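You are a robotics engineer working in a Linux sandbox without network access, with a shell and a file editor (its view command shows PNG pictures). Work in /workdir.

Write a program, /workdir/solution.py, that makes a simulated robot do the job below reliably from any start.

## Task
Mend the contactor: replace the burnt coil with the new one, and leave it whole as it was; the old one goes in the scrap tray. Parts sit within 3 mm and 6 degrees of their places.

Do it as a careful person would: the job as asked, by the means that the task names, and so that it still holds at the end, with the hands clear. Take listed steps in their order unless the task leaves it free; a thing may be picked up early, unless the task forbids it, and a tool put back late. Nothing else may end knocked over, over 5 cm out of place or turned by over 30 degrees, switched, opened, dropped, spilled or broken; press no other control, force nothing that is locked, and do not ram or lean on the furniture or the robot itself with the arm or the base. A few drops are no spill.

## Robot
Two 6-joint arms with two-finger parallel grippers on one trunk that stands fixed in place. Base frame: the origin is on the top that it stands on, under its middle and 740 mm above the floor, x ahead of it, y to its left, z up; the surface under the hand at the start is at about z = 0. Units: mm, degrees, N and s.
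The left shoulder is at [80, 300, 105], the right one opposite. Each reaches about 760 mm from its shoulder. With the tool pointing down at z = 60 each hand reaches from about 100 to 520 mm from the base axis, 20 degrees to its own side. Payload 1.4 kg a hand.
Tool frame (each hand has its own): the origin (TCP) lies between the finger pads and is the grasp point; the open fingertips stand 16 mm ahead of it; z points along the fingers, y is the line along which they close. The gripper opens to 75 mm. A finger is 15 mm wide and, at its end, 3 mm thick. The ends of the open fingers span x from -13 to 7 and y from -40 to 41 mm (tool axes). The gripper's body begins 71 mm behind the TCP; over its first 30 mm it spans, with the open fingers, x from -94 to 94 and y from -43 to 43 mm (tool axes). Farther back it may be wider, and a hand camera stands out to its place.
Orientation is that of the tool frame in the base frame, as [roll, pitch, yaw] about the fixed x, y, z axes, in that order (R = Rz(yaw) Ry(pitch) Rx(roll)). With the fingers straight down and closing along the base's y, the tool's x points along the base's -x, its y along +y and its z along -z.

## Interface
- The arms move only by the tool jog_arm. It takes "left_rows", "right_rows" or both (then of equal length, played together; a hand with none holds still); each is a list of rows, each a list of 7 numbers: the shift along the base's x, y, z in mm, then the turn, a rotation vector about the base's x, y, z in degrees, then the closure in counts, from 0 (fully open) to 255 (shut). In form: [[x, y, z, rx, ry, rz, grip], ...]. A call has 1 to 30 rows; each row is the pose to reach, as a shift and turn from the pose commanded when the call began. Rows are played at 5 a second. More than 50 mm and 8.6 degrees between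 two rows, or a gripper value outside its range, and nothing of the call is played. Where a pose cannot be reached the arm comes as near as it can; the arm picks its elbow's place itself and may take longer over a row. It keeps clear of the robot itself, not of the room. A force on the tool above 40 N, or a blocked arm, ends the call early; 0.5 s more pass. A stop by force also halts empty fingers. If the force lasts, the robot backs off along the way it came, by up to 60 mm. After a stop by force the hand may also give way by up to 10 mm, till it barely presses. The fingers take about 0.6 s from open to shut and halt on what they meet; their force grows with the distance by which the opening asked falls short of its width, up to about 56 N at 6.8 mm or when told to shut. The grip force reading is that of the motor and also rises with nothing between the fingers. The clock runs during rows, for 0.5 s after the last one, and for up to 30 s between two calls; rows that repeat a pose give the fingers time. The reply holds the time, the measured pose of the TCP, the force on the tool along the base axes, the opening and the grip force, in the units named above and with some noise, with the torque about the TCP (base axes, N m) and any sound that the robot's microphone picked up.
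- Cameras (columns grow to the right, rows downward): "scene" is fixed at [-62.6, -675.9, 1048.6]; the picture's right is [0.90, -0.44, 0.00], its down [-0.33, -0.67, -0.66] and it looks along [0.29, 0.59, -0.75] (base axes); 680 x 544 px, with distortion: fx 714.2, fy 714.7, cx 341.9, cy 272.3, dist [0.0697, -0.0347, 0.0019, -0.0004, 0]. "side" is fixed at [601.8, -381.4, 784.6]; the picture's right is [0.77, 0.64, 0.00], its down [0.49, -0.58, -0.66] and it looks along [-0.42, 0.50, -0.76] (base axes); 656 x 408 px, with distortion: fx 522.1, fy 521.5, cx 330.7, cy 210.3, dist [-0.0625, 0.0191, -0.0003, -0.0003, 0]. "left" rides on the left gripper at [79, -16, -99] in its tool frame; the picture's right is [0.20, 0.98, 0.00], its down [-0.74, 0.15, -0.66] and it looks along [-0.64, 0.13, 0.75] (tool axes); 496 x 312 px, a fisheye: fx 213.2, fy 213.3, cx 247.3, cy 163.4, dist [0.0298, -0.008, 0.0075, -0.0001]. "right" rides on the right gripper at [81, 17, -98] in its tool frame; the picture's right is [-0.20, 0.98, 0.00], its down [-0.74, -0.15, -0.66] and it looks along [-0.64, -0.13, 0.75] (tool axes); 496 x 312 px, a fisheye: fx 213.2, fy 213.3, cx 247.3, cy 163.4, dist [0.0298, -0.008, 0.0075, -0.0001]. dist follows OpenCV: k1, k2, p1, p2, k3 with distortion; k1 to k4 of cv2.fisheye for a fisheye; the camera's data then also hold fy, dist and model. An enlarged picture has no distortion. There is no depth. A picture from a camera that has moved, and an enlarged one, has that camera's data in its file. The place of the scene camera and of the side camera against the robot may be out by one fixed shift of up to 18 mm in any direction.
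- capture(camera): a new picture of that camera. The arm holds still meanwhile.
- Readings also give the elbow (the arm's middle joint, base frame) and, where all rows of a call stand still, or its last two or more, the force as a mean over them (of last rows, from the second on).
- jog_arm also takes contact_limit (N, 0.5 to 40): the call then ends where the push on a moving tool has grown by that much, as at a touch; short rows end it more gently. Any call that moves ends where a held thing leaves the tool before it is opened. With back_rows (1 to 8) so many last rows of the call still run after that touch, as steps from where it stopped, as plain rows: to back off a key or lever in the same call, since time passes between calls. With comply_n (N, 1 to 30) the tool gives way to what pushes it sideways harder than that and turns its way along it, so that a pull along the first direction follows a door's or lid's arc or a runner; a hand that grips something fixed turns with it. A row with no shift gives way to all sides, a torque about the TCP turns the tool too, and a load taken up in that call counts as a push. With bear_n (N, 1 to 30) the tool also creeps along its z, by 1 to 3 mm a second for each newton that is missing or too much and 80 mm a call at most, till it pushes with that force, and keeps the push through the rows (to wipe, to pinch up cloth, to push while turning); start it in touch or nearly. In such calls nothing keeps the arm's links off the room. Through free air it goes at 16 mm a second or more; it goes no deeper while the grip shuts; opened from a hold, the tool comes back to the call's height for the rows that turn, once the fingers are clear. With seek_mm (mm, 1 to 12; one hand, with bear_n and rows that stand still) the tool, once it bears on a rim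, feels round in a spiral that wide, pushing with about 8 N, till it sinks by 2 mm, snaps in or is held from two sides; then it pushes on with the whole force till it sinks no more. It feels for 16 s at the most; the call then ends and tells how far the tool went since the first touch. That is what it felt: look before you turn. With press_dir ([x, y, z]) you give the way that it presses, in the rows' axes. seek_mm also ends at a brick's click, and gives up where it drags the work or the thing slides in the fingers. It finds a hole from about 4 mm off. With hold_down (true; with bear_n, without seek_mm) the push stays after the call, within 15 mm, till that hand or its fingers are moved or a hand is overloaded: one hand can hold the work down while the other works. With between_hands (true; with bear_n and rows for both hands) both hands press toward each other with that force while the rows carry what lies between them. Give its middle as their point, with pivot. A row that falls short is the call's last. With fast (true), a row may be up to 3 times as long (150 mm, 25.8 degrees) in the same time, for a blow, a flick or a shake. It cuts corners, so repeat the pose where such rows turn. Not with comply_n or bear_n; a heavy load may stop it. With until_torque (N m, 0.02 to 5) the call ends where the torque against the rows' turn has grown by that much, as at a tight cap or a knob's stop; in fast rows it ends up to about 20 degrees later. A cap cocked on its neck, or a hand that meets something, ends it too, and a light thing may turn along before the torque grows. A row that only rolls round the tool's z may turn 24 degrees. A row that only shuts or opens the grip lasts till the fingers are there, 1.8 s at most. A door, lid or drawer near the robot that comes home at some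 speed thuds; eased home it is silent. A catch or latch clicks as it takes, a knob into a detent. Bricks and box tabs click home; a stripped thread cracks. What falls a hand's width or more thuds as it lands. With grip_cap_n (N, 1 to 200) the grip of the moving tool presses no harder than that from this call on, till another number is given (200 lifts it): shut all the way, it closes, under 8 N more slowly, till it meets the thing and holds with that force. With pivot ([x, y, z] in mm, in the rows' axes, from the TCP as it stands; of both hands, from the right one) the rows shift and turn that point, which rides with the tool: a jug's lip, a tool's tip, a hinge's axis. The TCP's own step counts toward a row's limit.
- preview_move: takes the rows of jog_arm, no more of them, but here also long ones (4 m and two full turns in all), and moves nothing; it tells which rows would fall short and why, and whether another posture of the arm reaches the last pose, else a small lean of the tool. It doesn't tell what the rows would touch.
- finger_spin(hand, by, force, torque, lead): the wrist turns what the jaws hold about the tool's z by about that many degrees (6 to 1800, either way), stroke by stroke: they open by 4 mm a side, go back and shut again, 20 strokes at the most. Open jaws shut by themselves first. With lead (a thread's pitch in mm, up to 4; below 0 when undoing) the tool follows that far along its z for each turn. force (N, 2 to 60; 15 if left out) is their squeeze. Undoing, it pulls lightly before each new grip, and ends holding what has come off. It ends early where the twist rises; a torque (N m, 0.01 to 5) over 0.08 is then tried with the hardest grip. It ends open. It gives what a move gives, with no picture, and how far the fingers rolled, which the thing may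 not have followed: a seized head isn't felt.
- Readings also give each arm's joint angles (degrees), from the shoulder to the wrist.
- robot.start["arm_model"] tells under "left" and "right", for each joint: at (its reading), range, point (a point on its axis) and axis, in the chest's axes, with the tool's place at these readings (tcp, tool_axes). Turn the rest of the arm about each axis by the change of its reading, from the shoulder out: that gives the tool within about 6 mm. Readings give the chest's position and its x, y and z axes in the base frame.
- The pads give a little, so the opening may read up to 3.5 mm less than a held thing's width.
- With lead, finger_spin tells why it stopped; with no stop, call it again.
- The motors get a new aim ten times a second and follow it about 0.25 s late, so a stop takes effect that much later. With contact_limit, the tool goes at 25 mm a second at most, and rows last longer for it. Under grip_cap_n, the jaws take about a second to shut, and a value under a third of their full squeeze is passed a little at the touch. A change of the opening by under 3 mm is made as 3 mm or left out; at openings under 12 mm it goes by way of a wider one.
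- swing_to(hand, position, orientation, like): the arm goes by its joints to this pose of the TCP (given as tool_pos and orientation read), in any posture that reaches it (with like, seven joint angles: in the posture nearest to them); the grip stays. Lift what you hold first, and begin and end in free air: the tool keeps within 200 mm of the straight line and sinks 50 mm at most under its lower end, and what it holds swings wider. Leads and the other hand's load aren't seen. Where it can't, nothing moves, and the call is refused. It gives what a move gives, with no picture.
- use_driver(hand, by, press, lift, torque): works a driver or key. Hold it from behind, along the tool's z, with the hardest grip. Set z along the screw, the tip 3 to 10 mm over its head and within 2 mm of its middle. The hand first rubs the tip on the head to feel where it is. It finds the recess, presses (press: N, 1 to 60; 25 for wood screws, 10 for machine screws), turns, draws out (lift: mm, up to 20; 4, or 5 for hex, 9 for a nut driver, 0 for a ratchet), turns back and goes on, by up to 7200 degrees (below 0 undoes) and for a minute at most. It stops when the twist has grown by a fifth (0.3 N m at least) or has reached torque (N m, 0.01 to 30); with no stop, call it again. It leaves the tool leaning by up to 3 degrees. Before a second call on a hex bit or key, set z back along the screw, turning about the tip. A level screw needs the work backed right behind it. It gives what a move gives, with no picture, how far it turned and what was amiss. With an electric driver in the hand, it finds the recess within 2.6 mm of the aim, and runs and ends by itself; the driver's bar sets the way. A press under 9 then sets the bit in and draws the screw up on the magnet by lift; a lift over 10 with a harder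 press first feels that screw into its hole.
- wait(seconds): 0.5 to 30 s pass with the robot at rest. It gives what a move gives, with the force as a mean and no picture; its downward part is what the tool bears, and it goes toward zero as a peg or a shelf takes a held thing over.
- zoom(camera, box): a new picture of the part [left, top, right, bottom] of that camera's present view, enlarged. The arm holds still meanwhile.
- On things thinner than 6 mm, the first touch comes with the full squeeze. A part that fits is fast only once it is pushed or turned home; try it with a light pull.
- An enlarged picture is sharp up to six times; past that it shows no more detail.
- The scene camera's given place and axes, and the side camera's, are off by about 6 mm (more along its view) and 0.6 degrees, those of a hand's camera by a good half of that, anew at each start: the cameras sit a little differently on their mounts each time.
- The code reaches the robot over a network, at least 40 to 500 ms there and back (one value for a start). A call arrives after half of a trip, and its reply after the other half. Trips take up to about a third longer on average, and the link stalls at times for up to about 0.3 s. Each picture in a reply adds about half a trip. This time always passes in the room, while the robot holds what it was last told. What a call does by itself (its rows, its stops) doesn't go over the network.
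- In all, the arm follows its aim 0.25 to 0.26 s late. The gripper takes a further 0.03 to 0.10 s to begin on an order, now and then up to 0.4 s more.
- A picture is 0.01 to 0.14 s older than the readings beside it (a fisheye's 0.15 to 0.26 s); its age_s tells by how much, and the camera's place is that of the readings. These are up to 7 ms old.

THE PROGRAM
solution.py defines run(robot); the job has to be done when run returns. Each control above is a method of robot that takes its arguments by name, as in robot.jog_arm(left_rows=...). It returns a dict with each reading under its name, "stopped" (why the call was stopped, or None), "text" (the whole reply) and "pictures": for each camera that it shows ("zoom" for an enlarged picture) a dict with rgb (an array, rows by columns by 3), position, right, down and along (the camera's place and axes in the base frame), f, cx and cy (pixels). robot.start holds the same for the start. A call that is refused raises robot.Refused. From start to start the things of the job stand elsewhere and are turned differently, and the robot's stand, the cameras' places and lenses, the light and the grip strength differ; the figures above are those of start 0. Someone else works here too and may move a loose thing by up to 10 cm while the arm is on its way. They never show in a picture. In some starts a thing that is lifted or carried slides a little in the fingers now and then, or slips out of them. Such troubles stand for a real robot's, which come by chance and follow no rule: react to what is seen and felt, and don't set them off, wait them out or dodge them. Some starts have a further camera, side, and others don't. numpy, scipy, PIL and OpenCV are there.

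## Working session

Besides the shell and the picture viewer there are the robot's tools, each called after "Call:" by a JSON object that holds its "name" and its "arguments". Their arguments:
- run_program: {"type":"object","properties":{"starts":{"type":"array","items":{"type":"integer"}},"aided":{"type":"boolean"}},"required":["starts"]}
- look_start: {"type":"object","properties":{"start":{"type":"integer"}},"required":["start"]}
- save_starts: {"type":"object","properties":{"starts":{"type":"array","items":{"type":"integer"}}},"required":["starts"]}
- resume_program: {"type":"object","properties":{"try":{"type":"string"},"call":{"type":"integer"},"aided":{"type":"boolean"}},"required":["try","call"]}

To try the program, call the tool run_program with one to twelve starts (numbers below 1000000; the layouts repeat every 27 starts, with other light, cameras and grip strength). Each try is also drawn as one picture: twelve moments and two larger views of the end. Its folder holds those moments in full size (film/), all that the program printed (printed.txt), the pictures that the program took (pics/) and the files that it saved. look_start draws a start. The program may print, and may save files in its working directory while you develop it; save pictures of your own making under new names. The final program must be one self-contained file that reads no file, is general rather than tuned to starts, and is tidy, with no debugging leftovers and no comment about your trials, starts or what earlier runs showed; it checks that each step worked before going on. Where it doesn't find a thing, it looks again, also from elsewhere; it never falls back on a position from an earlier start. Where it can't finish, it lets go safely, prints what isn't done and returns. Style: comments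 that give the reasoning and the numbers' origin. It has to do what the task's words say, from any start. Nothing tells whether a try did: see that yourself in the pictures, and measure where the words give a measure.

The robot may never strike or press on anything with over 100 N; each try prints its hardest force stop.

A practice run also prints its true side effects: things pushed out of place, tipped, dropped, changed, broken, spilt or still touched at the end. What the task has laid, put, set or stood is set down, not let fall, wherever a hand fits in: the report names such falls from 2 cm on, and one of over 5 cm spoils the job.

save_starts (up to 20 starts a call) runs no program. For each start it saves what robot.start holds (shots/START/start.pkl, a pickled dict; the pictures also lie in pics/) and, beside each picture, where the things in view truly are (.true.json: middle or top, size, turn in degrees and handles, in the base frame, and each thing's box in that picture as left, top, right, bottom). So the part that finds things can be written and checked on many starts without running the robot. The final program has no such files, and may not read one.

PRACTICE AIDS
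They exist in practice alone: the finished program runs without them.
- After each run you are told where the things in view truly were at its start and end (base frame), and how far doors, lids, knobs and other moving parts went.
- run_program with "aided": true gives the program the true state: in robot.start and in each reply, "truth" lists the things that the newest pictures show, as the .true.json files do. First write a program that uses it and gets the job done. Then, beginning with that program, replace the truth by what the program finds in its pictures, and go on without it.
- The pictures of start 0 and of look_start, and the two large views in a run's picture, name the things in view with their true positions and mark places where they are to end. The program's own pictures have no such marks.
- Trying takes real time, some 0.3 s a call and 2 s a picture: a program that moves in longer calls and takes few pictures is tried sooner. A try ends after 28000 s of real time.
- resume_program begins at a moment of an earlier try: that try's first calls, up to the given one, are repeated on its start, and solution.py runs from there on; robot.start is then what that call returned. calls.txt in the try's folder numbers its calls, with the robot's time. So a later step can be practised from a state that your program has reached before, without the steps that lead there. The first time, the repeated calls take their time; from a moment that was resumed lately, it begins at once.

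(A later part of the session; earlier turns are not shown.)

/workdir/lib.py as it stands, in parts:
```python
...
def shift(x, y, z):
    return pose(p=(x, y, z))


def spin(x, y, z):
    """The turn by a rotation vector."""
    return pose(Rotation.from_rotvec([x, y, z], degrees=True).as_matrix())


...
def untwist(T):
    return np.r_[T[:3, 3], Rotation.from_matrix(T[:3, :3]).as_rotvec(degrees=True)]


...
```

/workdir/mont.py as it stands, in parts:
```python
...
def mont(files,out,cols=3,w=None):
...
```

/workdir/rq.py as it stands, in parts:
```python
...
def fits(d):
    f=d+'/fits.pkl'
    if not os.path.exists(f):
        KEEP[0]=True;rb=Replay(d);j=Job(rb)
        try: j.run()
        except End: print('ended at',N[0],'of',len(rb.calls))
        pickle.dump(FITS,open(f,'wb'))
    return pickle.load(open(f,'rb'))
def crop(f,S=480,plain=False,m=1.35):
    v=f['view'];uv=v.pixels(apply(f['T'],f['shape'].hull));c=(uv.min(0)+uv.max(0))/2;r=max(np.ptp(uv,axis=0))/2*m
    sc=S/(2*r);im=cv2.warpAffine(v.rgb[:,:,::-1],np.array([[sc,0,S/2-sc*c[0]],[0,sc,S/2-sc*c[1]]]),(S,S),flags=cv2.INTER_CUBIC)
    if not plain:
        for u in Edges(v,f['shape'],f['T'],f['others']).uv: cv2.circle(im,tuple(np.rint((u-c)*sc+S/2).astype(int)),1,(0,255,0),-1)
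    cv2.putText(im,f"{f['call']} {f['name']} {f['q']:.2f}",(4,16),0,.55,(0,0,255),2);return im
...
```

```bash
cd /workdir && cat src/e_hand.py
```

```text
# ----------------------------------------------------------------------------------------------
# A hand. Its readings are off by up to a centimetre and some degrees, so every sight of a known
# thing feeds a Kalman filter that holds the errors of the arm's foot, its joints and its tool.
# ----------------------------------------------------------------------------------------------

ERROR_SPREAD = np.r_[4, 4, 4, 1, 1, 1, [2] * 6, 3, 3, 3, 2, 2, 2]  # foot, joints, tool: 2 to 6 degrees in all
PLAY = 0.12  # degrees of backlash in a joint, which no reading shows
# Degrees by which each joint's command lies beyond it when it has turned down, and up (from the readings).
# The shoulder's friction grows with its load; its figures hold with the tool 330 mm out.
FRICTION = np.array([(-0.4, -1.0, -0.7, -0.45, -0.45, -0.4), (0.4, 0.55, 0.4, 0.45, 0.5, 0.45)])
STIFFNESS = np.array([70, 65, 70, 15, 15, 15])  # N m a radian: the force readings against the joints' lag
SEARCH = (6, 6, 5, 7, 7, 8)  # mm and degrees: how near a sliding match comes, however free the thing is
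SHOULDER = np.eye(6)[1]
FULL_OPENING = 75.0


class Trouble(Exception):
    """A step did not go as planned; the caller looks afresh and tries again."""


def aimed(position, pitch=0.0, yaw=0.0):
    """The tool pointing down, then pitched forward and turned about the vertical."""
    return shift(*position) @ spin(0, 0, yaw) @ spin(0, 180 - pitch, 0)


class Hand:
    def __init__(self, robot, name, side):
        self.robot, self.name, self.side = robot, name, side
        self.arm = Kinematics(robot.start, name)
        # The elbow is straight at about 15 degrees; past 131 the hand can meet its own arm (preview_move tells so).
        self.arm.limits[2] = 28, 131
        self.note(robot.start)
        self.command, self.grip = self.read, 0
        self.lens = WideView(robot.start["pictures"][name])
        self.listed_mount = self.mount = inv(self.read) @ self.lens.T
        self.error, self.doubt, self.q_seen = np.zeros(18), np.diag(ERROR_SPREAD ** 2.0), self.q
        self.friction = FRICTION
        self.mat = np.array(MAT, float)  # the mat's colour to this camera
        self.load, self.hold = None, None  # the part that it holds, and that part's pose in the tool's frame

    def note(self, reply):
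        turn = Rotation.from_euler("xyz", reply[self.name + "_orientation"], degrees=True)
        self.read = pose(turn.as_matrix(), reply[self.name + "_tool_pos"])
        self.q = self.arm.joints(self.read)
        self.width = reply[self.name + "_grip_width"]
        self.force = np.array(reply[self.name + "_contact_force"])

    # -- where it truly is

    def tool_at(self, q, error=None):
        error = self.error if error is None else error
        return twist(error[:6]) @ self.arm.forward(q + error[6:12]) @ twist(error[12:])

    def joints_for(self, tools):
        return self.arm.joints(inv(twist(self.error[:6])) @ tools @ inv(twist(self.error[12:]))) - self.error[6:12]

    def slack(self, q):
        """Degrees to the nearest joint limit; negative where out of reach."""
        return np.minimum(q - self.arm.limits[:, 0], self.arm.limits[:, 1] - q).min(-1)

    def within_limits(self, q, spare=1):
        """At its limit the wrist stops, and the tool pitches forward instead."""
        return np.clip(q, self.arm.limits[:, 0] + spare, self.arm.limits[:, 1] - spare)

    @property
    def tool(self):
        return self.tool_at(self.q)

    @property
    def camera(self):
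        return self.tool @ self.mount

    @property
    def skin(self):
        """Points on the fingers and the load, in the tool's frame."""
        fingers = finger_points(round(self.width))[::2]
        return np.vstack([fingers, apply(self.hold, self.load.skin)]) if self.load else fingers

    # -- seeing

    def zoom(self, points):
        """An enlarged view of these points of the room, no finer than the shapes are known: 4 pixels a mm."""
        X = apply(inv(self.camera), points)
        picture = self.robot.zoom(camera=self.name, box=self.lens.box_for(X))["pictures"]["zoom"]
        return self.placed(View(picture, np.clip(4 * X[:, 2].mean() / picture["f"], 0.3, 1)))

    def faces(self, point):
        return bool(self.lens.shows(apply(inv(self.camera), point)))

    def capture(self):
        view = self.placed(WideView(self.robot.capture(camera=self.name)["pictures"][self.name]))
        colours = view.smooth[:view.rgb.shape[0] // 2].reshape(-1, 3)  # the near half, where the mat prevails
        bluish = colours[(colours[:, 2] > 1.2 * colours[:, 0]) & (colours[:, 2] > 50)]
        if len(bluish) > 0.15 * len(colours):
            self.mat = np.median(bluish, axis=0)
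        return view

    def placed(self, view):
        """Takes the reading that comes with a picture, and gives the picture its true place."""
        self.read = view.T @ inv(self.listed_mount)
        self.q = self.arm.joints(self.read)
        # What the filter leaves out (backlash, flex) grows with the way that a joint has gone.
        way = np.abs(self.q - self.q_seen)
        self.doubt[6:12, 6:12] += np.diag(PLAY ** 2 + (0.012 * way) ** 2)
        view.T, self.q_seen = self.camera, self.q
        return view

    def find_mount(self):
        """The camera sits about 3 mm and 0.4 degrees off its listed place; the open fingers show where."""
        fingers = finger_shape(self.width)
        view = self.zoom(apply(self.tool, fingers.points))
        fit = Fit(view, fingers, inv(self.listed_mount), [3, 3, 3, 0.4, 0.4, 0.4], about=self.listed_mount)
        if fit.quality > 0.35:
            self.mount = inv(fit.T)
        return fit.quality > 0.35

    def in_front(self):
        """Fingers and load, as they stand before the camera."""
        scene = [(finger_shape(round(self.width)), inv(self.mount))]
        return scene + ([(self.load.shape, inv(self.mount) @ self.hold)] if self.load else [])

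    def measure(self, view, shape, T, freedom, others, seen=None):
        """Fits a shape that should stand at T, give or take its freedom (six spreads, in the room's axes).

        The search begins where it should appear, or where it was `seen` before the camera a moment ago.
        """
        about = inv(T) @ shift(*apply(T, shape.middle))
        guess = inv(self.camera) @ T
        cameras = [self.tool_at(self.q, self.error + step) @ self.mount for step in 0.01 * np.eye(18)]
        J = np.array([untwist(inv(camera @ guess @ about) @ T @ about) for camera in cameras]).T / 0.01
        spread, searched = (J @ self.doubt @ J.T + np.diag(np.square(free))
                            for free in (freedom, np.minimum(freedom, SEARCH)))
        scene = self.in_front() + [(other, inv(self.camera) @ place) for other, place in others]
        far = np.sqrt(np.trace(searched[:3, :3])) > 4
        fit = Fit(view, shape, guess if seen is None else seen, np.linalg.cholesky(searched), scene, about, 1 + far)
        gain = self.doubt @ J.T @ np.linalg.inv(spread)
        fit.error = self.error + gain @ untwist(inv(guess @ about) @ fit.T @ about)
        fit.doubt = self.doubt - gain @ (spread - np.linalg.inv(np.linalg.inv(spread) + fit.information)) @ gain.T
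        fit.place = self.tool_at(self.q, fit.error) @ self.mount @ fit.T
        return fit

    def believe(self, fit):
        self.error, self.doubt = fit.error, (fit.doubt + fit.doubt.T) / 2

    def anchor(self, move):
        """Moves the hand's idea of the room along the table, and leaves that much open till the next sight."""
        self.error[:6] = untwist(move @ twist(self.error[:6]))
        self.doubt[:6, :6] += np.diag(np.square([15, 15, 0, 0, 0, 2]))

    # -- moving

    def play(self, poses, **options):
        """Sends these poses (as the readings count them) as rows. Returns why it was stopped, if it was."""
        steps = np.vstack([line(a, b, 45, 8) for a, b in zip([self.command, *poses], poses)])
        for first in range(0, len(steps), 30):
            batch = steps[first:first + 30]
            rows = [[*map(float, between(self.command, T)), self.grip] for T in batch]
            self.reply = self.robot.jog_arm(**{self.name + "_rows": rows}, **options)
            self.note(self.reply)
            stop = self.reply["stopped"] or ("out of reach" if "out of reach" in self.reply["text"] else None)
            self.command = self.read if stop else batch[-1]
            # A joint's reading is off by some degrees, so its end may come sooner than the model says.
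            for joint in set(re.findall(r"joint ([1-6]) at its end", self.reply["text"])):
                self.arm.limits[int(joint) - 1] += 4, -4
            if stop:
                return stop
        return None

    def loading(self, q):
        """The factor on each joint's friction in these postures."""
        out = np.linalg.norm((self.arm.forward(q)[..., :3, 3] - self.arm.points[0])[..., :2], axis=-1)
        return 1 + np.multiply.outer(np.maximum(out / 330, 0.5) - 1, SHOULDER)

    def driven(self, q, sense=0):
        """What to command so that the joints, turning in this sense, come to q.

        With no sense a joint rests in the middle of its dead band, where it does not creep.
        """
        low, high = self.friction
        return self.arm.forward(q + self.loading(q) * (high + low + sense * (high - low)) / 2)

    def follow(self, path, pace, free=True):
        """Goes through these joint angles at `pace` mm a row, and rests. A free move tells about the friction."""
        corners = np.vstack([self.q, path])
        tools = self.arm.forward(corners)
        way = np.r_[0, np.cumsum([max(size(d[:3]), 4 * size(d[3:]), 1e-6) for d in map(between, tools, tools[1:])])]
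        count = int(np.ceil(1.3 * way[-1] / pace))
        k = np.arange(count + 1) / count
        eased = way[-1] * (k - 0.12 * np.sin(2 * np.pi * k))
        rows = np.array([np.interp(eased, way, joint) for joint in corners.T]).T
        sense = np.sign(np.diff(rows, axis=0)) * (np.ptp(corners, axis=0) > 0.07)
        led = self.driven(rows[1:], sense)
        stop = self.play([*led, led[-1], led[-1], self.driven(rows[-1])])
        if stop:
            raise Trouble(stop)
        if free:
            self.learn(rows[0], rows[-1], sense[-1])

    def learn(self, start, aim, sense):
        """Half of a joint's miss is chance, half is friction. One that has not moved needs more than its miss."""
        miss = aim - self.q
        if miss[3] > 1.5 and self.q[3] > self.arm.limits[3, 1] - 10:  # that is not friction but the wrist's end
            self.arm.limits[3, 1] = self.q[3]
            return
        stuck = (sense * (self.q - start) < 0.3 * sense * (aim - start)) & (sense * miss > 0.12)
        telling = (sense != 0) | (np.abs(miss) > 0.3)
        change = np.where(stuck, miss + 0.12 * sense, 0.5 * miss * telling) / self.loading(aim)
        low, high = np.clip(self.friction + change * np.array([sense <= 0, sense >= 0]), -3, 3)
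        self.friction = np.array([np.where(sense > 0, np.minimum(low, high - 0.4), low),
                                  np.where(sense < 0, np.maximum(high, low + 0.4), high)])
        if np.abs(self.friction).max() > 2.9:  # friction alone stays under 2 degrees
            raise Trouble("something is in the hand's way")

    def straight(self, goal, pace=8.0, free=True):
        """Goes along a straight line to a true pose; returns by how much it fell short."""
        path = self.joints_for(line(self.tool, goal))
        if self.slack(path).min() < min(self.slack(self.q), 0) - 4:
            raise Trouble("out of reach")
        self.follow(self.within_limits(path, -1), pace, free)
        return between(self.tool, goal)

    def rise(self, height):
        """Goes straight up to this height. With the wrist at its limit, it pitches forward about its load's foot."""
        foot = (self.tool @ self.hold if self.load else self.tool)[:3, 3]
        axis = np.cross(level(foot - self.arm.points[0]), UP)
        pitched = np.array([turned(self.tool, foot, pitch * axis) for pitch in np.arange(0, 20, 0.25)])
        steps = [self.joints_for(raised(pitched, lift)) for lift in np.arange(3, height - self.tool[2, 3] + 2, 3)]
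        path = [q[self.slack(q) > 1][0] for q in steps if self.slack(q).max() > 1]
        if path:
            self.follow(path, pace=6, free=False)

    def nudge(self, goal, point):
        """A small move that must be exact at this point of the room; repeated while the readings say that it helps.

        Each joint that moves comes to rest some 0.15 degrees off by chance. So only those are moved that
        leave the least error to be expected, with height and tilt counting less than the place.
        """
        weight = 1 / np.array([0.4, 0.4, 1.2, 1.0, 1.0, 0.7])

        def change(T):
            return weight * untwist(shift(*-point) @ T @ inv(self.tool) @ shift(*point))

        def outcome(joints):
            step = np.linalg.lstsq(J * joints, wanted, rcond=1e-6)[0]
            return size(wanted - J @ step) ** 2 + size(0.15 * J * joints) ** 2, list(step)
        if size(change(goal) / weight) > 9:
            self.straight(goal, pace=5)
        for attempt in range(4):
            J, wanted = np.array([change(T) for T in self.tool_at(self.q + 0.01 * np.eye(6))]).T / 0.01, change(goal)
            expected, step = min(outcome(joints) for joints in product((0, 1), repeat=6) if any(joints))
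            if attempt and expected > size(wanted) ** 2 - 1.5 or size(wanted / weight) > 12:
                break
            self.follow([self.q + step], pace=4)

    def lower(self, most, push=10):
        """Lets the tool down by `most` mm, or till it is held back by `push` mm (0.7 N each); returns whether it was.

        Near the table the shoulder alone moves it about straight down, and more evenly than several joints would.
        """
        q, top = self.q, self.tool[2, 3]
        step = SHOULDER / (top - self.tool_at(q + SHOULDER)[2, 3])
        for depth in np.arange(3, most + push + 4, 3):
            stop = self.play([self.driven(q + depth * step, SHOULDER)] * 2)
            if stop:
                raise Trouble(stop)
            sunk = top - self.tool[2, 3]
            if sunk > most or depth - sunk > push:
                break
        self.relax()
        return sunk <= most

    def leads(self, force):
        """By how much the joints' commands must run ahead for this force (a vector) and nothing else.

        A command that merely lies beyond the tool also twists it, which jams a part in its guides.
        """
        lever = np.degrees(self.tool_at(self.q + 0.01 * np.eye(6))[:, :3, 3] - self.tool[:3, 3]) / 0.01 / 1000
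        return np.degrees(lever @ force / STIFFNESS)

    def bear(self, force):
        """Pulls or pushes with this force. Returns why it was stopped, if it was."""
        return self.play([self.driven(self.q + self.leads(force))] * 2)

    def feel_round(self):
        """Bears down with 4 N and goes round a spiral, out to 3 mm and back, so that a part on a rim drops in."""
        turn = np.linspace(0, 3.5, 50)
        radius = np.minimum(turn, 6 * (3.5 - turn))
        tools = [shift(r * np.cos(a), r * np.sin(a), 0) @ self.tool for r, a in zip(radius, 2 * np.pi * turn)]
        self.follow(self.joints_for(np.array(tools)) + self.leads(-4 * UP), pace=2, free=False)
        self.relax()

    def relax(self):
        """Takes the command back to where the tool is, so that it no longer pushes."""
        self.play([self.driven(self.q)])

    def open(self, width=FULL_OPENING):
        self.grip, self.load = int(round(255 * (1 - min(width / FULL_OPENING, 1)))), None
        self.play([self.command] * 2)

    def shut(self, force):
        self.grip = 255
        self.play([self.command] * 6, grip_cap_n=force)
```

```bash
cd /workdir && awk -F'[][]' '$2>=55 && $2<=95' runs/035_start85/log.txt | cut -c1-200; timeout 550 python3 rq.py runs/035_start85 COVER 66 66p 69p 72p
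```

```text
[55]     fit BASE q=0.99 n=490 f=373 d=[ 0.8 -0.2 -0.1 -0.1 -0.1  0. ]
[55]     fit COVER q=0.98 n=602 f=373 d=[-0.3 -0.   0.1  0.1  0.3 -0. ]
[55]     gap 0.85 1.72
[56]   shut w 55.6
[57]   straight r to [293.  -67.5  92.6] short [ 0.2 -0.2  6.8 -0.   0.  -0. ] F [-0.6 -2.5 -6.5] w 55.6
[58]   bear [0. 0. 6.] z 86.0 lean 0.5 F [ 0.1  0.1 -6.8] M [-0.04, 0.06, -0.08]
[59]   bear [0. 0. 9.] z 86.4 lean 0.5 F [  1.8   0.9 -10. ] M [0.0, 0.1, -0.04]
[60] !! jog_arm None ['heard: pop']
[60]   bear [ 0.  0. 12.] z 102.8 lean 1.7 F [-1.6 -1.7 -3.3] M [-0.04, 0.03, -0.08]
[61]   straight r to [293.  -67.5 180.6] short [ 2.   0.8  6.5  0.9 -1.  -0.4] F [2.1 1.2 0.2] w 55.6
[62]     fit COVER q=0.96 n=601 f=389 d=[-0.4 -0.6 -0.2  0.   0.1 -0.3]
[62]     fit BASE q=0.98 n=494 f=389 d=[-0.2  0.5  0.2  0.2  0.  -0.1]
[62] > put right table t=156.6
[62]   lacking 0
[62]   leaving table [ 334. -500.    0.    0.    0.  -30.] q=[-37.   6. 114.  41.  86.  -9.] hold=[ -7.    0.1  61.1   0.  -20.4   0.3]
[62]   route right n=64 top=189
[65]     fit COVER q=0.93 n=620 f=502 d=[ 3.7  0.2 -1.   0.2 -3.5  0.2]
[66]   carry True
[67]     fit COVER q=0.24 n=618 f=516 d=[ 0.1 -3.5 -2.  -2.8 -0.9  3.1]
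[67]     fit COVER q=0.32 n=815 f=516 d=[ 1.5  5.6 -4.4  3.3 -3.9  7. ]
[67]     fit COVER q=0.22 n=606 f=516 d=[13.6  6.4 -1.5  4.4 -6.9  4.7]
[67]     fit COVER q=0.32 n=490 f=516 d=[-27.5  -2.3  -5.2  -1.5  24.3   4.1]
[67] !! TROUBLE in put: the cover is not seen in the fingers
[67] > recover  t=169.8
[68] > put right table t=171.2
[68]   lacking 0
[68]   leaving table [ 358. -500.    0.   -0.   -0.  -90.] q=[-33.  17.  99.  57. 103.  54.] hold=[ -6.9   0.1  62.6  -0.1 -16.9   0.1]
[68]   route right n=42 top=98
[69]   carry True
[70]     fit COVER q=0.21 n=614 f=516 d=[ 0.  -2.6 -2.1 -2.2 -0.8  3.5]
[70]     fit COVER q=0.26 n=614 f=516 d=[ 2.3  0.6 -5.6 -0.1 -3.7  4.9]
[70]     fit COVER q=0.28 n=575 f=516 d=[ 9.1  3.8  9.1  4.3 -9.1  2.8]
[70]     fit COVER q=0.40 n=466 f=516 d=[-25.3  -2.4  -7.   -2.1  26.7   3.4]
[70] !! TROUBLE in put: the cover is not seen in the fingers
[70] > recover  t=177.2
[71] > put right table t=178.7
[71]   lacking 0
[71]   leaving table [ 334. -500.    0.    0.    0.    0.] q=[-38.   9. 109.  50.  78. -39.] hold=[ -6.9   0.1  62.6  -0.1 -16.9   0.1]
[71]   route right n=63 top=106
[73]   carry True
[74]     fit COVER q=0.22 n=594 f=516 d=[-0.6  0.9 -1.   0.5 -1.1  4.7]
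[74]     fit COVER q=0.21 n=613 f=516 d=[ 8.9  5.7 -3.8  3.  -8.9  6.4]
[74]     fit COVER q=0.20 n=552 f=516 d=[-11.8   3.2  -2.8   3.2   9.    4.3]
[74]     fit COVER q=0.35 n=466 f=516 d=[-26.3  -1.9  -6.6  -1.8  26.9   3.3]
[74] !! TROUBLE in put: the cover is not seen in the fingers
[74] > recover  t=187.6
[75] > put right table t=189.2
[75]   lacking 0
[75]   leaving table [ 334. -548.    0.    0.    0.  -60.] q=[-42.  15. 101.  49.  94.  15.] hold=[ -6.9   0.1  62.6  -0.1 -16.9   0.1]
[75]   route right n=36 top=118
[76]   carry True
[77]     fit COVER q=0.25 n=614 f=516 d=[ 0.2 -3.4 -2.1 -2.8 -0.8  3.1]
[77]     fit COVER q=0.27 n=607 f=516 d=[ 1.8  4.  -4.7  2.2 -3.9  6.2]
[77]     fit COVER q=0.21 n=589 f=516 d=[-6.   0.1  3.6  0.3  1.8  4.4]
[77]     fit COVER q=0.34 n=509 f=516 d=[-17.7  -0.1 -12.9  -1.4  23.1   4. ]
[77] !! TROUBLE in put: the cover is not seen in the fingers
[77] > recover  t=195.2
[78] > put right table t=196.6
[78]   lacking 0
[78]   leaving table [ 310. -284.    0.   -0.   -0.  -90.] q=[  5.  -1. 119.  66. 105.  93.] hold=[ -6.9   0.1  62.6  -0.1 -16.9   0.1]
[78]   route right n=55 top=138
[80]     fit COVER q=0.24 n=620 f=516 d=[ 1.9 -1.1 -1.7 -1.  -1.8  0.5]
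[80]     fit COVER q=0.25 n=602 f=516 d=[ 4.4  1.2 -4.9  0.5 -4.9  1.5]
[80]     fit COVER q=0.29 n=592 f=516 d=[ 9.5  1.8  7.8  0.7 -7.   1.4]
[80]     fit COVER q=0.20 n=595 f=516 d=[ 1.5 -1.  -5.7 -0.4  6.4  0.8]
[80] !! TROUBLE in carry: the cover is not seen in the fingers
[80] > recover  t=202.3
[81] > unload  t=203.9
[82]   straight r to [ 333.2 -332.8  104.5] short [ 0.3  0.   1.3 -0.  -0.4 -0. ] F [ 0.6  0.2 -1. ] w 55.9
[83]   straight r to [ 333.  -332.8   91.3] short [ 1.  -0.1 -0.6  0.  -0.1 -0.1] F [-2.2  0.3 -1.7] w 55.9
[84]   straight r to [ 332.  -332.7   79.8] short [  0.5   0.4 -11.4  -0.    0.6   0.1] F [ 0.3 -0.5  6.5] w 55.9
[88]   rise to 226.3 got 227.9 slack 1.3
[88] > find cover t=220.4
[88] > pick_out right cover   t=220.4
[89]     fit COVER q=1.00 n=752 f=339 d=[ 1.8 -0.2  0.1 -0.1  0.3  5.8]
[89]     fit COVER q=1.00 n=752 f=339 d=[-1.8  0.2  0.1  0.1 -0.3  5.8]
[89]     fit COVER q=1.00 n=752 f=339 d=[ 0.9  2.7  0.1 -0.   0.3 -9.1]
[89]     fit COVER q=1.00 n=752 f=339 d=[-0.9 -2.7  0.1  0.  -0.3 -9.1]
[90]     fit COVER q=0.99 n=400 f=798 d=[ 0.4 -0.2  0.2 -0.  -0.2  0. ]
[90]     fit COVER q=0.99 n=399 f=798 d=[ 0.  0.  0.  0. -0. -0.]
[90] > take carrier table t=220.4
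[90]   taking right q=[ 46.   4. 109.  50. 106.  40.] grasp=[ -6.   0.  35.   0. -25.   0.] w=40 (45, 30, 60)
[90]   in seat carrier True [-0.  0.  0.  0.  0. -0.]
[90]   route right n=37 top=226
[93]     fit BASE q=0.98 n=719 f=460 d=[-0.2 -0.6 -0.4 -0.1  0.2 -0. ]
[93]     fit CARRIER q=0.91 n=340 f=460 d=[-0.1 -0.  -0.1 -0.1  0.6 -0.1]
[93]     gap 0.13 0.10
[94]   straight r to [294.4 -66.7 133.7] short [ 0.4 -1.3 -0.5 -0.1 -0.  -0.1] F [0.7 0.1 1. ] w 59.8
[95]   straight r to [294.4 -66.7  90.7] short [-0.9  0.3 -0.3 -0.3  0.2  0.2] F [ 0.7  0.1 -0.3] w 59.8
[95] > steer right carrier    t=234.4
The contactor is mended, and the burnt coil is in the scrap tray.Traceback (most recent call last):
  File "/workdir/rq.py", line 22, in <module>
    mont(ims,'v/a.png',3)
    ~~~~^^^^^^^^^^^^^^^^^
  File "/workdir/mont.py", line 5, in mont
    H=max(i.shape[0] for i in ims);W=max(i.shape[1] for i in ims)
ValueError: max() iterable argument is empty
```

```bash
cd /workdir && timeout 550 python3 rq.py runs/035_start85 COVER 62 65 65p 67 67p 70p
```

```text
(no output)
```

View /workdir/v/a.png

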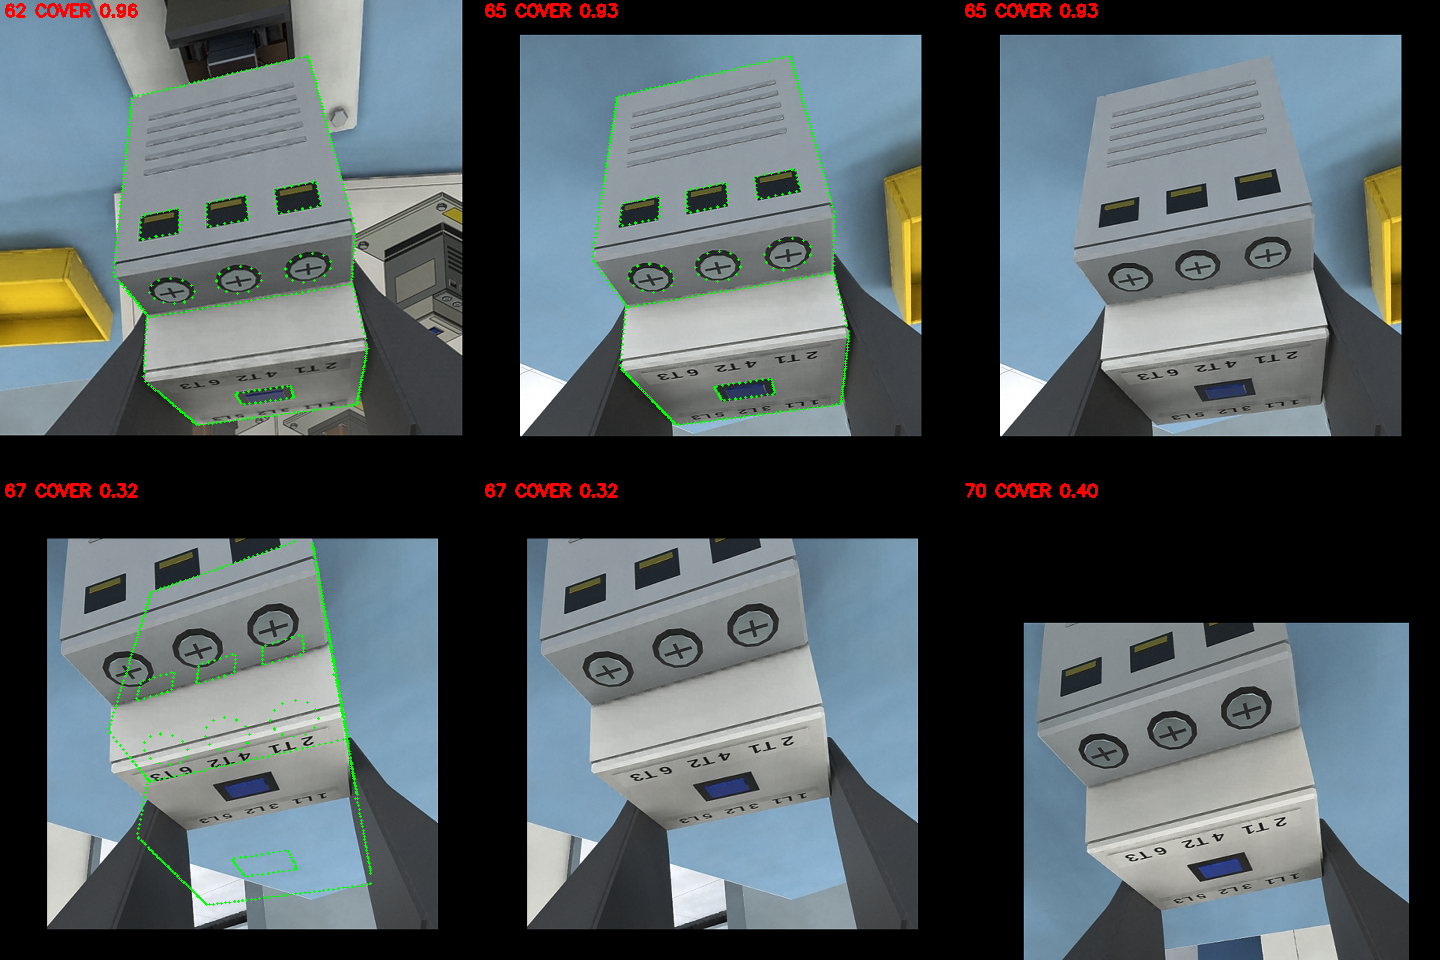

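```bash
cd /workdir && cat > t66.py <<'E'
import sys;from rq import *
F=fits('runs/035_start85')
f=[f for f in F if f['call']==67 and f['name']=='COVER'][0]
import time
KEEP[0]=False
about=f['about'];G=f['guess']
res=[]
t=time.process_time()
for dz in (0,10,20,30):
  for dx in (-15,0,15):
    for a in (-20,0,20):
        g=G@about@shift(dx,0,dz)@spin(0,a,0)@inv(about)
        ft=Fit(f['view'],f['shape'],g,(6,1,6,3,10,3),f['others'],about)
        res.append((ft.quality,dz,dx,a,ft.count,untwist(inv(G@about)@ft.T@about).round(1),untwist(inv(G)@ft.T).round(1)))
print((time.process_time()-t)/len(res))
for r in sorted(res,key=lambda r:-r[0])[:12]: print(r)
E
python3 t66.py; cat src/f_bench.py
```

```text
0.14089791799999998
(np.float64(0.4515885859022424), 30, 15, 20, 456, array([14.6,  1.2, 24.3, -1.1, 27.5, -5.9]), array([-33.8,  -0.8, -21.6,  -0.7,  27.5,   5.9]))
(np.float64(0.44787722752284315), 10, 15, 20, 455, array([15.5,  0.4, 23. , -0.6, 28.1, -5.3]), array([-35.5,  -1.8, -20.3,  -1. ,  28.1,   5.2]))
(np.float64(0.44239236546928856), 20, 15, 20, 458, array([14.5,  1.4, 24.4, -1.2, 27.4, -6.1]), array([-33.7,  -0.6, -21.6,  -0.6,  27.4,   6.1]))
(np.float64(0.4380896864220382), 10, 15, -20, 594, array([ 15.8,   1. ,  12.6,  -4.9, -26.8,  -4.2]), array([ 14.4,   5.8,  -9.7,   3.5, -26.8,   5.5]))
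(np.float64(0.4379676317501626), 20, 0, 20, 454, array([16. ,  0.5, 22.3, -1. , 28.4, -5.6]), array([-36.5,  -1.5, -19.6,  -0.7,  28.4,   5.5]))
(np.float64(0.41900642103594776), 30, 15, 0, 519, array([16.7,  0.8, 29.1, -0.8,  5.8, -4.8]), array([-13.4,  -0.1, -32.6,  -0.7,   5.8,   4.8]))
(np.float64(0.4179174926838478), 10, 15, 0, 525, array([16.8,  0.8, 29.1, -0.8,  5.8, -4.8]), array([-13.5,  -0.1, -32.5,  -0.6,   5.8,   4.8]))
(np.float64(0.4094770660247464), 30, 0, 20, 472, array([ 9.9,  0.8, 31.1,  0.7, 34.7, -4.5]), array([-33.6,  -2.3, -23. ,  -2. ,  34.7,   4. ]))
(np.float64(0.4026465454983149), 20, 15, 0, 526, array([22.9, -0.5, 21.2, -0.6,  8.2, -4.7]), array([-24. ,  -1.6, -26.6,  -0.8,   8.2,   4.6]))
(np.float64(0.3987091222030981), 20, 15, -20, 571, array([ 12.7,   1.9,  34.6,  -1.7, -11.2,  -4.6]), array([  9.1,   2.7, -35.4,   0.3, -11.1,   4.9]))
(np.float64(0.34665542290275025), 30, 15, -20, 576, array([ 12.6,   1.9,  34.7,  -1.7, -11.2,  -4.5]), array([  9.2,   2.7, -35.5,   0.3, -11.2,   4.8]))
(np.float64(0.3432506887052342), 0, 0, 20, 540, array([-2.7,  1.8,  5.4, -1.5, 22.5, -5.9]), array([-18.1,   0.5,  -0.5,  -0.3,  22.5,   6. ]))
# ----------------------------------------------------------------------------------------------
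# The bench: what stands where, and how things are found on it.
# ----------------------------------------------------------------------------------------------

CELL = 4  # mm; the chart of the table covers what the hands can reach and the leaflet behind it
CELLS = np.stack(np.meshgrid(np.arange(70, 760, CELL), np.arange(-620, 620, CELL), [0.0], indexing="ij"), -1)[:, :, 0]
FIXED = (0.05, 0.05, 0.05, 0.02, 0.02, 0.02)  # freedom of the bolted base, in mm and degrees
SEATED = (1.5, 1.5, 1.5, 2, 2, 3)
STANDING = (4, 4, 0.7, 0.7, 0.7, 5)
LOOSE = (200, 200, 0.5, 0.3, 0.3, 90)  # anywhere on the table: it tells the hand its height and tilt, but no more
ASKEW = (200, 200, 50, 90, 90, 90)
# A true fit finds 70 to 99 % of the edges, but a shape in a wrong lie can still find 60 %, and the spring even more.
GOOD, FAIR, SURE, CERTAIN = 0.45, 0.55, 0.7, 0.82
PAD = np.array([-4.0, 0, 6])  # the middle of the pads' outer part, in the tool's frame


class Thing:
    """Something on the table. Unless it is known, its pose T is only a guess; in a hand it has none."""

    def __init__(self, name, shape, T=None, bulk=None):
        self.name, self.shape, self.T, self.known = name, shape, T, T is not None
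        self.bulk = bulk or [solid for solid in shape.solids if np.ptp(solid.points, axis=0).min() > 1]
        self.rests = [shift(-shape.middle[0], -shape.middle[1], 0)]  # how it may lie, its middle over the origin
        self.radius = size(shape.high - shape.low) / 2

    def put_at(self, T, known=True):
        self.T, self.known = T, known

    def distance(self, points):
        """No more than each point's distance from the thing, and negative inside it."""
        local = self.T[:3, :3].T @ points.reshape(-1, 3).T - (self.T[:3, 3] @ self.T[:3, :3])[:, None]
        gap = np.maximum(self.shape.low[:, None] - local, local - self.shape.high[:, None]).max(0)
        near = gap < 70
        if near.any():
            close = local[:, near].T
            gap[near] = np.min([solid.distance(close) for solid in self.bulk], axis=0)
        return gap.reshape(points.shape[:-1])

    @property
    def middle(self):
        return apply(self.T, self.shape.middle)

    @property
    def heights(self):
        return apply(self.T, self.shape.hull)[:, 2]

    def grounded(self, turn):
        """The pose with this orientation that touches the table, its middle over the origin."""
        T = pose(turn[:3, :3]) @ shift(*-self.shape.middle)
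        return raised(T, -apply(T, self.shape.hull)[:, 2].min())


# A way to hold a part: the line that the fingers close along, as a turn about its z (and a roll towards that),
# the part's width there, and the pads' height on it.
Hold = namedtuple("Hold", "turn width height cost roll", defaults=[0, 0])


class Part(Thing):
    """A loose part.

    seat is the height of its foot in the contactor, and entry how far above that it meets its guides.
    It is best gripped with the hand pitched forward by pitch. It is as good as before when turned by symmetry.
    """

    def __init__(self, name, shape, seat, entry, holds, pitch, force=60, symmetry=180):
        hull = Solid(shape.hull, MAT, outlined=False)
        super().__init__(name, shape, bulk=[hull])
        self.seat, self.entry, self.force, self.symmetry = seat, entry, force, symmetry
        self.round = not shape.solids
        ways = []
        for hold, back, tilt in product(holds, (0, 180), range(-180, 180, 5)):
            grasp = raised(spin(hold.roll, 0, 0) @ aimed((0, 0, 0), tilt, hold.turn + back) @ shift(*-PAD), hold.height)
            fingers = apply(grasp, finger_points(hold.width + 1))
            if all(solid.distance(fingers).min() > -0.5 for solid in shape.solids):
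                ways.append((grasp, hold.width, hold.cost + abs(tilt - pitch) / 10))
        self.grasps, self.widths, self.awkward = map(np.array, zip(*ways))
        steps = [np.linspace(a, b, int((b - a) / 10) + 2) for a, b in zip(shape.low, shape.high)]
        grid = np.stack(np.meshgrid(*steps), -1).reshape(-1, 3)
        self.skin = np.vstack([shape.hull, grid[(hull.distance(grid) < 1) & (hull.distance(grid) > -6)]])
        # It can lie on each face of its hull that its middle stands well over. The spring's two ends are alike.
        for normal in hull.planes[np.argsort(-np.abs(hull.planes[:, :3]).max(1)), :3]:
            turn = Rotation.align_vectors([(0, 0, -1), (1, 0.3, 0)], [normal, (1, 0.3, 0.1)], weights=[1e6, 1])[0]
            lie = self.grounded(turn.as_matrix())
            corners = apply(lie, shape.hull)
            steady = ConvexHull(corners[corners[:, 2] < 0.2, :2]).equations[:, 2].max() < -0.8
            new = all(rest[2, :3] @ lie[2, :3] < 0.9 for rest in self.rests) and not (self.round and lean(lie) > 176)
            if steady and new:
                self.rests.append(lie)

    def like(self, T, other):
        """The pose T, turned about the part's axis to the other's heading as far as that leaves the part the same."""
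        turn = heading(inv(T) @ other)
        return T @ spin(0, 0, turn if self.round else self.symmetry * round(turn / self.symmetry))

    def toppling(self, lie):
        """Slants from which it drops onto this lie when let go: 0.65 of the way to where it would fall over."""
        corners = apply(lie, self.shape.hull)
        foot, height = corners[corners[:, 2] < 0.1], apply(lie, self.shape.middle)[2]
        ways = [v / size(v) for v in np.vstack([lie[:3, :3].T, -lie[:3, :3].T]) * (1, 1, 0) if size(v) > 0.8]
        return [self.grounded(spin(*0.65 * np.degrees(np.arctan2((foot @ v).max(), height)) * np.cross(UP, v)) @ lie)
                for v in ways]


def unlike(seen, colour):
    """0 for pixels of this colour, 1 for clearly different ones. Shade counts for little, hue for much."""
    shade = np.log((seen.sum(-1) + 30) / (np.sum(colour, -1) + 30))
    return 1 - np.exp(-((hue(seen) - hue(np.asarray(colour, float))) ** 2).sum(-1) / 0.07 ** 2 - (shade / 0.9) ** 2)


def patches(mask, least=4):
    """The connected patches of a mask of the chart that are so many cells wide, each as the points of its cells."""
    wide = cv2.morphologyEx(mask.astype(np.uint8), cv2.MORPH_OPEN, np.ones((least, least)))
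    count, labels = cv2.connectedComponents(wide)
    return [CELLS[labels == k] for k in range(1, count)]


def box_about(centre, radius, height):
    return np.array([(centre[0] + radius * np.cos(a), centre[1] + radius * np.sin(a), z)
                     for a in np.radians(np.arange(0, 360, 45)) for z in (0, height)])


class Bench:
    def __init__(self):
        # Entries: the core's top is 26 mm over the coil's seat, the coil's ring 3 mm high, the carrier's
        # middle leg 14 mm long and the cover's guide walls 40 mm high. The pads' heights keep the fingertips
        # over the base's rim and the coil's ring. The wrist can only lift the cover clear when pitched by
        # 20 degrees or more. The costly holds are for a part that has fallen over. A harder squeeze than
        # 20 N can shoot the round spring out of the fingers.
        coil = [Hold(0, 46, 19.5), Hold(90, 38, 19.5)]
        spring = [Hold(turn, 30, 17) for turn in range(0, 180, 15)] + [Hold(0, 20, 10, cost=10, roll=90)]
        self.old = Part("burnt coil", OLD_COIL, 20, 26, coil, 20)
        self.new = Part("new coil", NEW_COIL, 20, 26, coil, 20)
        self.spring = Part("spring", SPRING, 48, 3, spring, 15, force=20, symmetry=15)
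        self.carrier = Part("carrier", CARRIER, 54, 14, [Hold(0, 40, 31), Hold(90, 62, 14, cost=5)], 15, symmetry=360)
        self.cover = Part("cover", COVER, 24, 40, [Hold(0, 56, 55), Hold(90, 45, 80, cost=5)], 20, symmetry=360)
        self.parts = [self.old, self.new, self.spring, self.carrier, self.cover]
        self.base, self.tray = Thing("base", BASE), Thing("scrap tray", TRAY)
        # The chart gives the leaflet's place to about 8 mm, so it gets that much more room.
        self.leaflet = Thing("leaflet", Shape([Solid(LEAFLET.hull * (1.08, 1.04, 1.02), WHITE, False)]))
        self.stand = Thing("robot", STAND, np.eye(4))
        self.things = [self.base, self.tray, self.leaflet, self.stand, *self.parts]
        self.clutter = []  # whatever else stands on the table
        self.sights = []  # wide views, each with the hand's mat colour and what that hand had before its camera
        self.bare = np.zeros(CELLS.shape[:2], bool)
        self.marks = None  # the print on the cover's top, as first seen

    def seat(self, part):
        return self.base.T @ shift(0, 0, part.seat)

    def standing(self, but=None):
        return [thing for thing in self.things + self.clutter if thing.T is not None and thing is not but]

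    def scene(self, but=None):
        return [(thing.shape, thing.T) for thing in self.things if thing.known and thing is not but]

    def clearance(self, points, but=None):
        return np.min([thing.distance(points) for thing in self.standing(but)], axis=0)

    # -- the chart

    def glance(self, hand):
        self.sights.append((hand.capture(), hand.mat, hand.in_front()))

    def colours(self, view, mat, height=0):
        """The colour that a view shows at each cell, in the light that makes the mat look as listed."""
        X = apply(inv(view.T), CELLS + (0, 0, height))
        uv = view.pixels(X).astype(np.float32)
        return cv2.remap(view.smooth, uv[..., 0], uv[..., 1], cv2.INTER_LINEAR) * (MAT / mat), view.shows(X), X

    def yellow_patches(self, height):
        """Yellow things in the newest sight, as they would lie at this height."""
        seen, shown, _ = self.colours(*self.sights[-1][:2], height)
        red, green, blue = np.moveaxis(seen, -1, 0)
        yellow = shown & (green > 1.7 * blue + 10) & (np.abs(red / (green + 1) - 1.15) < 0.3)
        return patches(cv2.morphologyEx(yellow.astype(np.uint8), cv2.MORPH_CLOSE, np.ones((3, 3))), least=1)

    def judge(self, view, mat, in_front):
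        """The cells that a sight shows as mat, those that no known thing comes near hiding, and its dark spots."""
        seen, shown, X = self.colours(view, mat)
        hidden = np.zeros_like(shown)
        scene = in_front + [(shape, inv(view.T) @ T) for shape, T in self.scene()]
        hidden[shown] = trace(scene, X[shown] / X[shown][:, 2:])[3] >= 0
        light = np.clip(seen.mean(-1), 0, 255).astype(np.uint8)
        like_mat = (np.linalg.norm(hue(seen) - hue(np.array(MAT)), axis=-1) < 0.04) & (light > 0.4 * np.mean(MAT))
        clear = shown & (cv2.dilate(hidden.astype(np.uint8), np.ones((5, 5))) == 0)
        # Shadows are wide and soft, while the spring is a small dark spot of almost the mat's hue.
        return shown & ~hidden & like_mat, clear, clear & (light < 0.8 * cv2.medianBlur(light, 17))

    def chart(self):
        """Marks the bare mat. Returns the middles of the patches that neither it nor a known thing accounts for."""
        mat, clear, dark = np.sum([self.judge(*sight) for sight in self.sights], axis=0)
        self.bare = (mat > 0) & (dark <= 0.55 * clear)
        # A larger patch is the table's edge, and a farther one is out of the hands' way.
        found = [patch for patch in patches((clear > 0) & ~self.bare)
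                 if np.ptp(patch, axis=0).max() < 260 and patch[:, 0].min() < 560]
        # What is not known is taken as 55 mm high, and as a little wider than it shows.
        lumps = [np.vstack([patch + corner for corner in box_about((0, 0), 10, 55)]) for patch in found]
        self.clutter = [Thing("something", Shape([Solid(lump, GREY, False)]), np.eye(4)) for lump in lumps]
        return [patch.mean(0) for patch in found]

    def strike_out(self, centre, radius):
        self.bare &= np.linalg.norm(CELLS[..., :2] - centre[:2], axis=-1) > radius

    def still_bare(self, hand, centre, radius):
        """Whether the mat is free there, as far as the hand can see past its load."""
        mat, clear, _ = self.judge(hand.capture(), hand.mat, hand.in_front())
        return not patches(clear & ~mat & (np.linalg.norm(CELLS[..., :2] - centre[:2], axis=-1) < radius))

    def place_leaflet(self):
        """Its foot is a rectangle without bare mat inside and with much of it along the front and the ends."""
        best, middle = 0, np.array(self.bare.shape[::-1]) / 2
        depth, length = (int(side / CELL) for side in (LEAFLET.high - LEAFLET.low)[:2])
        for angle in range(-40, 41):
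            M = cv2.getRotationMatrix2D(tuple(middle), -angle, 1)
            bare = cv2.warpAffine(self.bare.astype(np.float32), M, self.bare.shape[::-1])
            inner, outer = (cv2.boxFilter(bare, -1, (length + 2 * band, depth + 2 * band), normalize=False,
                                          borderType=cv2.BORDER_CONSTANT) for band in (0, 3))
            score = outer - 2 * inner
            if score.max() > best:
                row, column = np.unravel_index(score.argmax(), score.shape)
                column, row = cv2.invertAffineTransform(M) @ (column, row, 1)
                best = score.max()
                self.leaflet.put_at(shift(*(CELLS[0, 0] + (CELL * row, CELL * column, 0))) @ spin(0, 0, angle))

    # -- single things

    def cover_turn(self, hand, T):
        """The half turn, or none, that puts the cover's pose T right; only its terminal marks tell the ends apart.

        Their picture matches the first one by about 0.95 the same way round, and by 0.77 the other way.
        """
        top = apply(T, np.stack(np.meshgrid(np.linspace(-22, 22, 111), np.linspace(-27, 27, 136), [89]), -1)[:, :, 0])
        view = hand.zoom(top.reshape(-1, 3))
        uv = view.pixels(apply(inv(view.T), top)).astype(np.float32)
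        light = cv2.remap(view.smooth[..., 1], uv[..., 0], uv[..., 1], cv2.INTER_LINEAR) + 1
        ink = np.minimum(cv2.GaussianBlur(light, (0, 0), 1) / cv2.GaussianBlur(light, (0, 0), 5), 1)
        ink[:, 32:-32] = 1  # the window in the middle is the same either way
        if self.marks is None:
            self.marks = ink[4:-4, 4:-4]  # which leaves 1.6 mm to slide
        same, other = (cv2.matchTemplate(np.rot90(ink, k).copy(), self.marks, cv2.TM_CCOEFF_NORMED).max()
                       for k in (0, 2))
        return spin(0, 0, 180 * (other > max(same + 0.05, 0.7)))

    def measure(self, hand, view, thing, T, freedom, seen=None):
        """Fits a thing near the pose T.

        A wrong turn of the spring about its axis misplaces it by up to 3 mm and yet fits fairly. So twelve
        are tried, and the present one has a start of eight edge points, which is about the scatter.
        """
        turns = [spin(0, 0, turn) for turn in range(0, 360 if thing is self.spring else 1, 30)]
        fits = [hand.measure(view, thing.shape, T @ turn, freedom, self.scene(but=thing),
                             None if seen is None else seen @ turn) for turn in turns]
        return max(fits, key=lambda fit: fit.closeness + 8 / (fit.count + 1) * (fit is fits[0]))

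    def lies(self, thing, centre):
        """Lists of the ways in which a thing may lie near a point, likeliest first, each with its freedom."""
        def headed(rests, step):
            return [spin(0, 0, turn) @ rest for rest in rests for turn in range(0, 360, step)]
        yield headed(thing.rests[:1], 15), LOOSE
        if isinstance(thing, Part) and thing.T is not None:
            # It may have come down on the contactor, at any height and tilted a little.
            near = size((centre - self.base.middle)[:2]) < 150
            tilts = (0, 0), (20, 0), (-20, 0), (0, 20), (0, -20)
            slants = [spin(x, y, z) @ thing.T for x, y in tilts for z in (-25, 0, 25)]
            yield [raised(thing.grounded(T), z) for T in slants for z in range(0, 101 if near else 1, 16)], ASKEW
            yield headed(thing.rests[1:], 20), ASKEW
            if near:
                yield [raised(T, z) for T in headed(thing.rests, 30) for z in (20, 42, 64)], ASKEW

    def recognise(self, hand, thing, centre, reach, lists):
        """Looks for a thing within reach of a point, in these lies. Returns a fit, or None.

        Its picture in each lie is slid over a close view; the best few matches are then fitted.
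        """
        n, others = 124, self.scene(but=thing)
        top = max(thing.shape.high[2], 0 if thing.T is None else thing.heights.max())
        view = hand.zoom(box_about(centre, reach + 0.7 * thing.radius, top))
        seen = cv2.resize(view.smooth, (n, n), interpolation=cv2.INTER_AREA) * (MAT / hand.mat)
        grid = np.stack(np.meshgrid(np.arange(n), np.arange(n)), -1).reshape(-1, 2)
        uv = (grid + 0.5) * view.rgb.shape[1::-1] / n - 0.5
        rays = view.rays(uv)
        depth, behind, _, _ = trace([(shape, inv(view.T) @ T) for shape, T in others] + hand.in_front(), rays)
        # For each pixel: how high up the known thing is that it shows, and how ill that explains its colour.
        cover = view.T[2, 3] + np.minimum(depth, 1e4) * np.minimum(rays @ view.T[2, :3], -1e-3)
        unexplained = unlike(seen, behind.reshape(n, n, 3))

        @lru_cache(maxsize=None)
        def gain(colour, height):
            """What each pixel gains by this colour; 0.2 is allowed for the perspective, which changes as it slides."""
            return ((unexplained - unlike(seen, colour) + 0.2) * (cover.reshape(n, n) < height)).astype(np.float32)

        def match(lie):
            middle = np.r_[centre[:2], apply(lie, thing.shape.middle)[2]]
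            anchor = np.abs(uv - view.pixels(apply(inv(view.T), middle))).sum(1).argmin()
            places = view.on_level(uv, middle[2])
            _, colours, _, hit = trace([(thing.shape, inv(view.T) @ shift(*centre[:2], 0) @ lie)], rays)
            score = np.zeros((n, n))
            for colour in map(tuple, np.unique(colours[hit == 0], axis=0)):
                mask = ((colours == colour).all(1) & (hit == 0)).reshape(n, n).astype(np.float32)
                score += cv2.filter2D(gain(WIRES if colour == STEEL else colour, round(middle[2]) + 8), -1, mask,
                                      anchor=(int(anchor % n), int(anchor // n)), borderType=cv2.BORDER_CONSTANT)
            score = np.where(np.linalg.norm(places - middle, axis=1) < reach, score.ravel(), 0)
            return score.max() * (score.max() > 0.1 * (hit == 0).sum()), shift(*places[score.argmax(), :2], 0) @ lie

        def candidates():
            # A part that has slid down into the contactor shows too little to be matched, so its way is tried first.
            if isinstance(thing, Part) and thing.T is not None and size((thing.middle - self.base.T[:3, 3])[:2]) < 40:
                yield [raised(thing.like(self.seat(thing), thing.T), z) for z in range(0, thing.entry + 4, 4)], SEATED
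            for lies, freedom in lists:
                matches = sorted(map(match, lies), key=lambda found: -found[0])[:8 if freedom is ASKEW else 4]
                yield [T for score, T in matches if score > 0], freedom
        best = None
        for places, freedom in candidates():
            fits = [hand.measure(view, thing.shape, T, freedom, others) for T in places]
            fit = max(fits, key=lambda fit: fit.merit, default=None)
            if fit and fit.quality > GOOD:
                close = hand.zoom(apply(hand.camera @ fit.T, thing.shape.hull))
                for _ in range(2):
                    fit = self.measure(hand, close, thing, fit.place, freedom, seen=fit.T)
                if fit.quality > SURE and fit.beats(best):
                    best = fit
            if best and best.quality > CERTAIN:
                break
        return best
```

```bash
cd /workdir && cat > t66.py <<'E'
import sys;from rq import *
F=fits('runs/035_start85')
f=[f for f in F if f['call']==67 and f['name']=='COVER'][0]
import time
KEEP[0]=False
about=f['about'];G=f['guess']
res=[]
t=time.process_time()
for dz in (-10,0,10,20,30):
  for dx in (10,20,30,40):
    for a in (-30,-15,0,15,30):
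        g=G@about@shift(dx,0,dz)@spin(0,a,0)@inv(about)
        ft=Fit(f['view'],f['shape'],g,(6,1,6,3,10,3),f['others'],about)
        res.append((round(ft.quality,2),dz,dx,a,ft.count,untwist(inv(G@about)@ft.T@about).round(1),untwist(inv(G)@ft.T).round(1),ft.T))
print((time.process_time()-t)/len(res))
res.sort(key=lambda r:-r[0])
for r in res[:12]: print(r[:-1])
print(untwist(about))
mont([crop(dict(f,T=r[-1],q=r[0])) for r in res[:6]],'v/a.png',3)
E
python3 t66.py
```

```text
0.12132285416000001
(np.float64(0.88), 0, 30, 0, 498, array([29.2, -1.8, 13.2, -0.7, 10.3, -4.9]), array([-34.5,  -3.1, -20.4,  -0.8,  10.3,   4.9]))
(np.float64(0.88), 0, 30, 15, 498, array([29.2, -1.9, 13.2, -0.6, 10.3, -4.9]), array([-34.4,  -3.1, -20.4,  -0.8,  10.3,   4.9]))
(np.float64(0.88), 0, 40, 15, 496, array([29.2, -1.8, 13.2, -0.7, 10.3, -4.9]), array([-34.5,  -3. , -20.4,  -0.8,  10.3,   4.9]))
(np.float64(0.88), 10, 20, 0, 498, array([29.2, -1.9, 13.2, -0.6, 10.3, -4.9]), array([-34.4,  -3.1, -20.4,  -0.9,  10.3,   4.8]))
(np.float64(0.88), 10, 30, 0, 498, array([29.2, -1.8, 13.2, -0.7, 10.3, -4.9]), array([-34.4,  -3.1, -20.4,  -0.8,  10.3,   4.9]))
(np.float64(0.88), 10, 40, 15, 498, array([29.2, -1.8, 13.2, -0.7, 10.3, -4.9]), array([-34.5,  -3.1, -20.4,  -0.8,  10.3,   4.9]))
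(np.float64(0.88), 10, 40, 30, 498, array([29.2, -1.8, 13.2, -0.7, 10.3, -4.9]), array([-34.5,  -3.1, -20.4,  -0.8,  10.3,   4.9]))
(np.float64(0.88), 20, 20, 0, 498, array([29.2, -1.9, 13.2, -0.6, 10.3, -4.9]), array([-34.4,  -3.1, -20.4,  -0.8,  10.3,   4.8]))
(np.float64(0.88), 20, 30, 0, 498, array([29.2, -1.9, 13.2, -0.6, 10.3, -4.9]), array([-34.4,  -3.1, -20.4,  -0.8,  10.3,   4.9]))
(np.float64(0.88), 20, 30, 15, 498, array([29.2, -1.9, 13.2, -0.6, 10.3, -4.9]), array([-34.4,  -3.1, -20.4,  -0.8,  10.3,   4.8]))
(np.float64(0.88), 30, 30, 15, 498, array([29.2, -1.9, 13.2, -0.6, 10.3, -4.9]), array([-34.4,  -3.1, -20.4,  -0.8,  10.3,   4.8]))
(np.float64(0.87), 0, 40, 30, 466, array([29.2, -1.9, 13.2, -0.6, 10.3, -4.9]), array([-34.4,  -3.2, -20.4,  -0.9,  10.3,   4.8]))
[ -1.32   0.14  58.    -0.12 163.15  -0.2 ]
```

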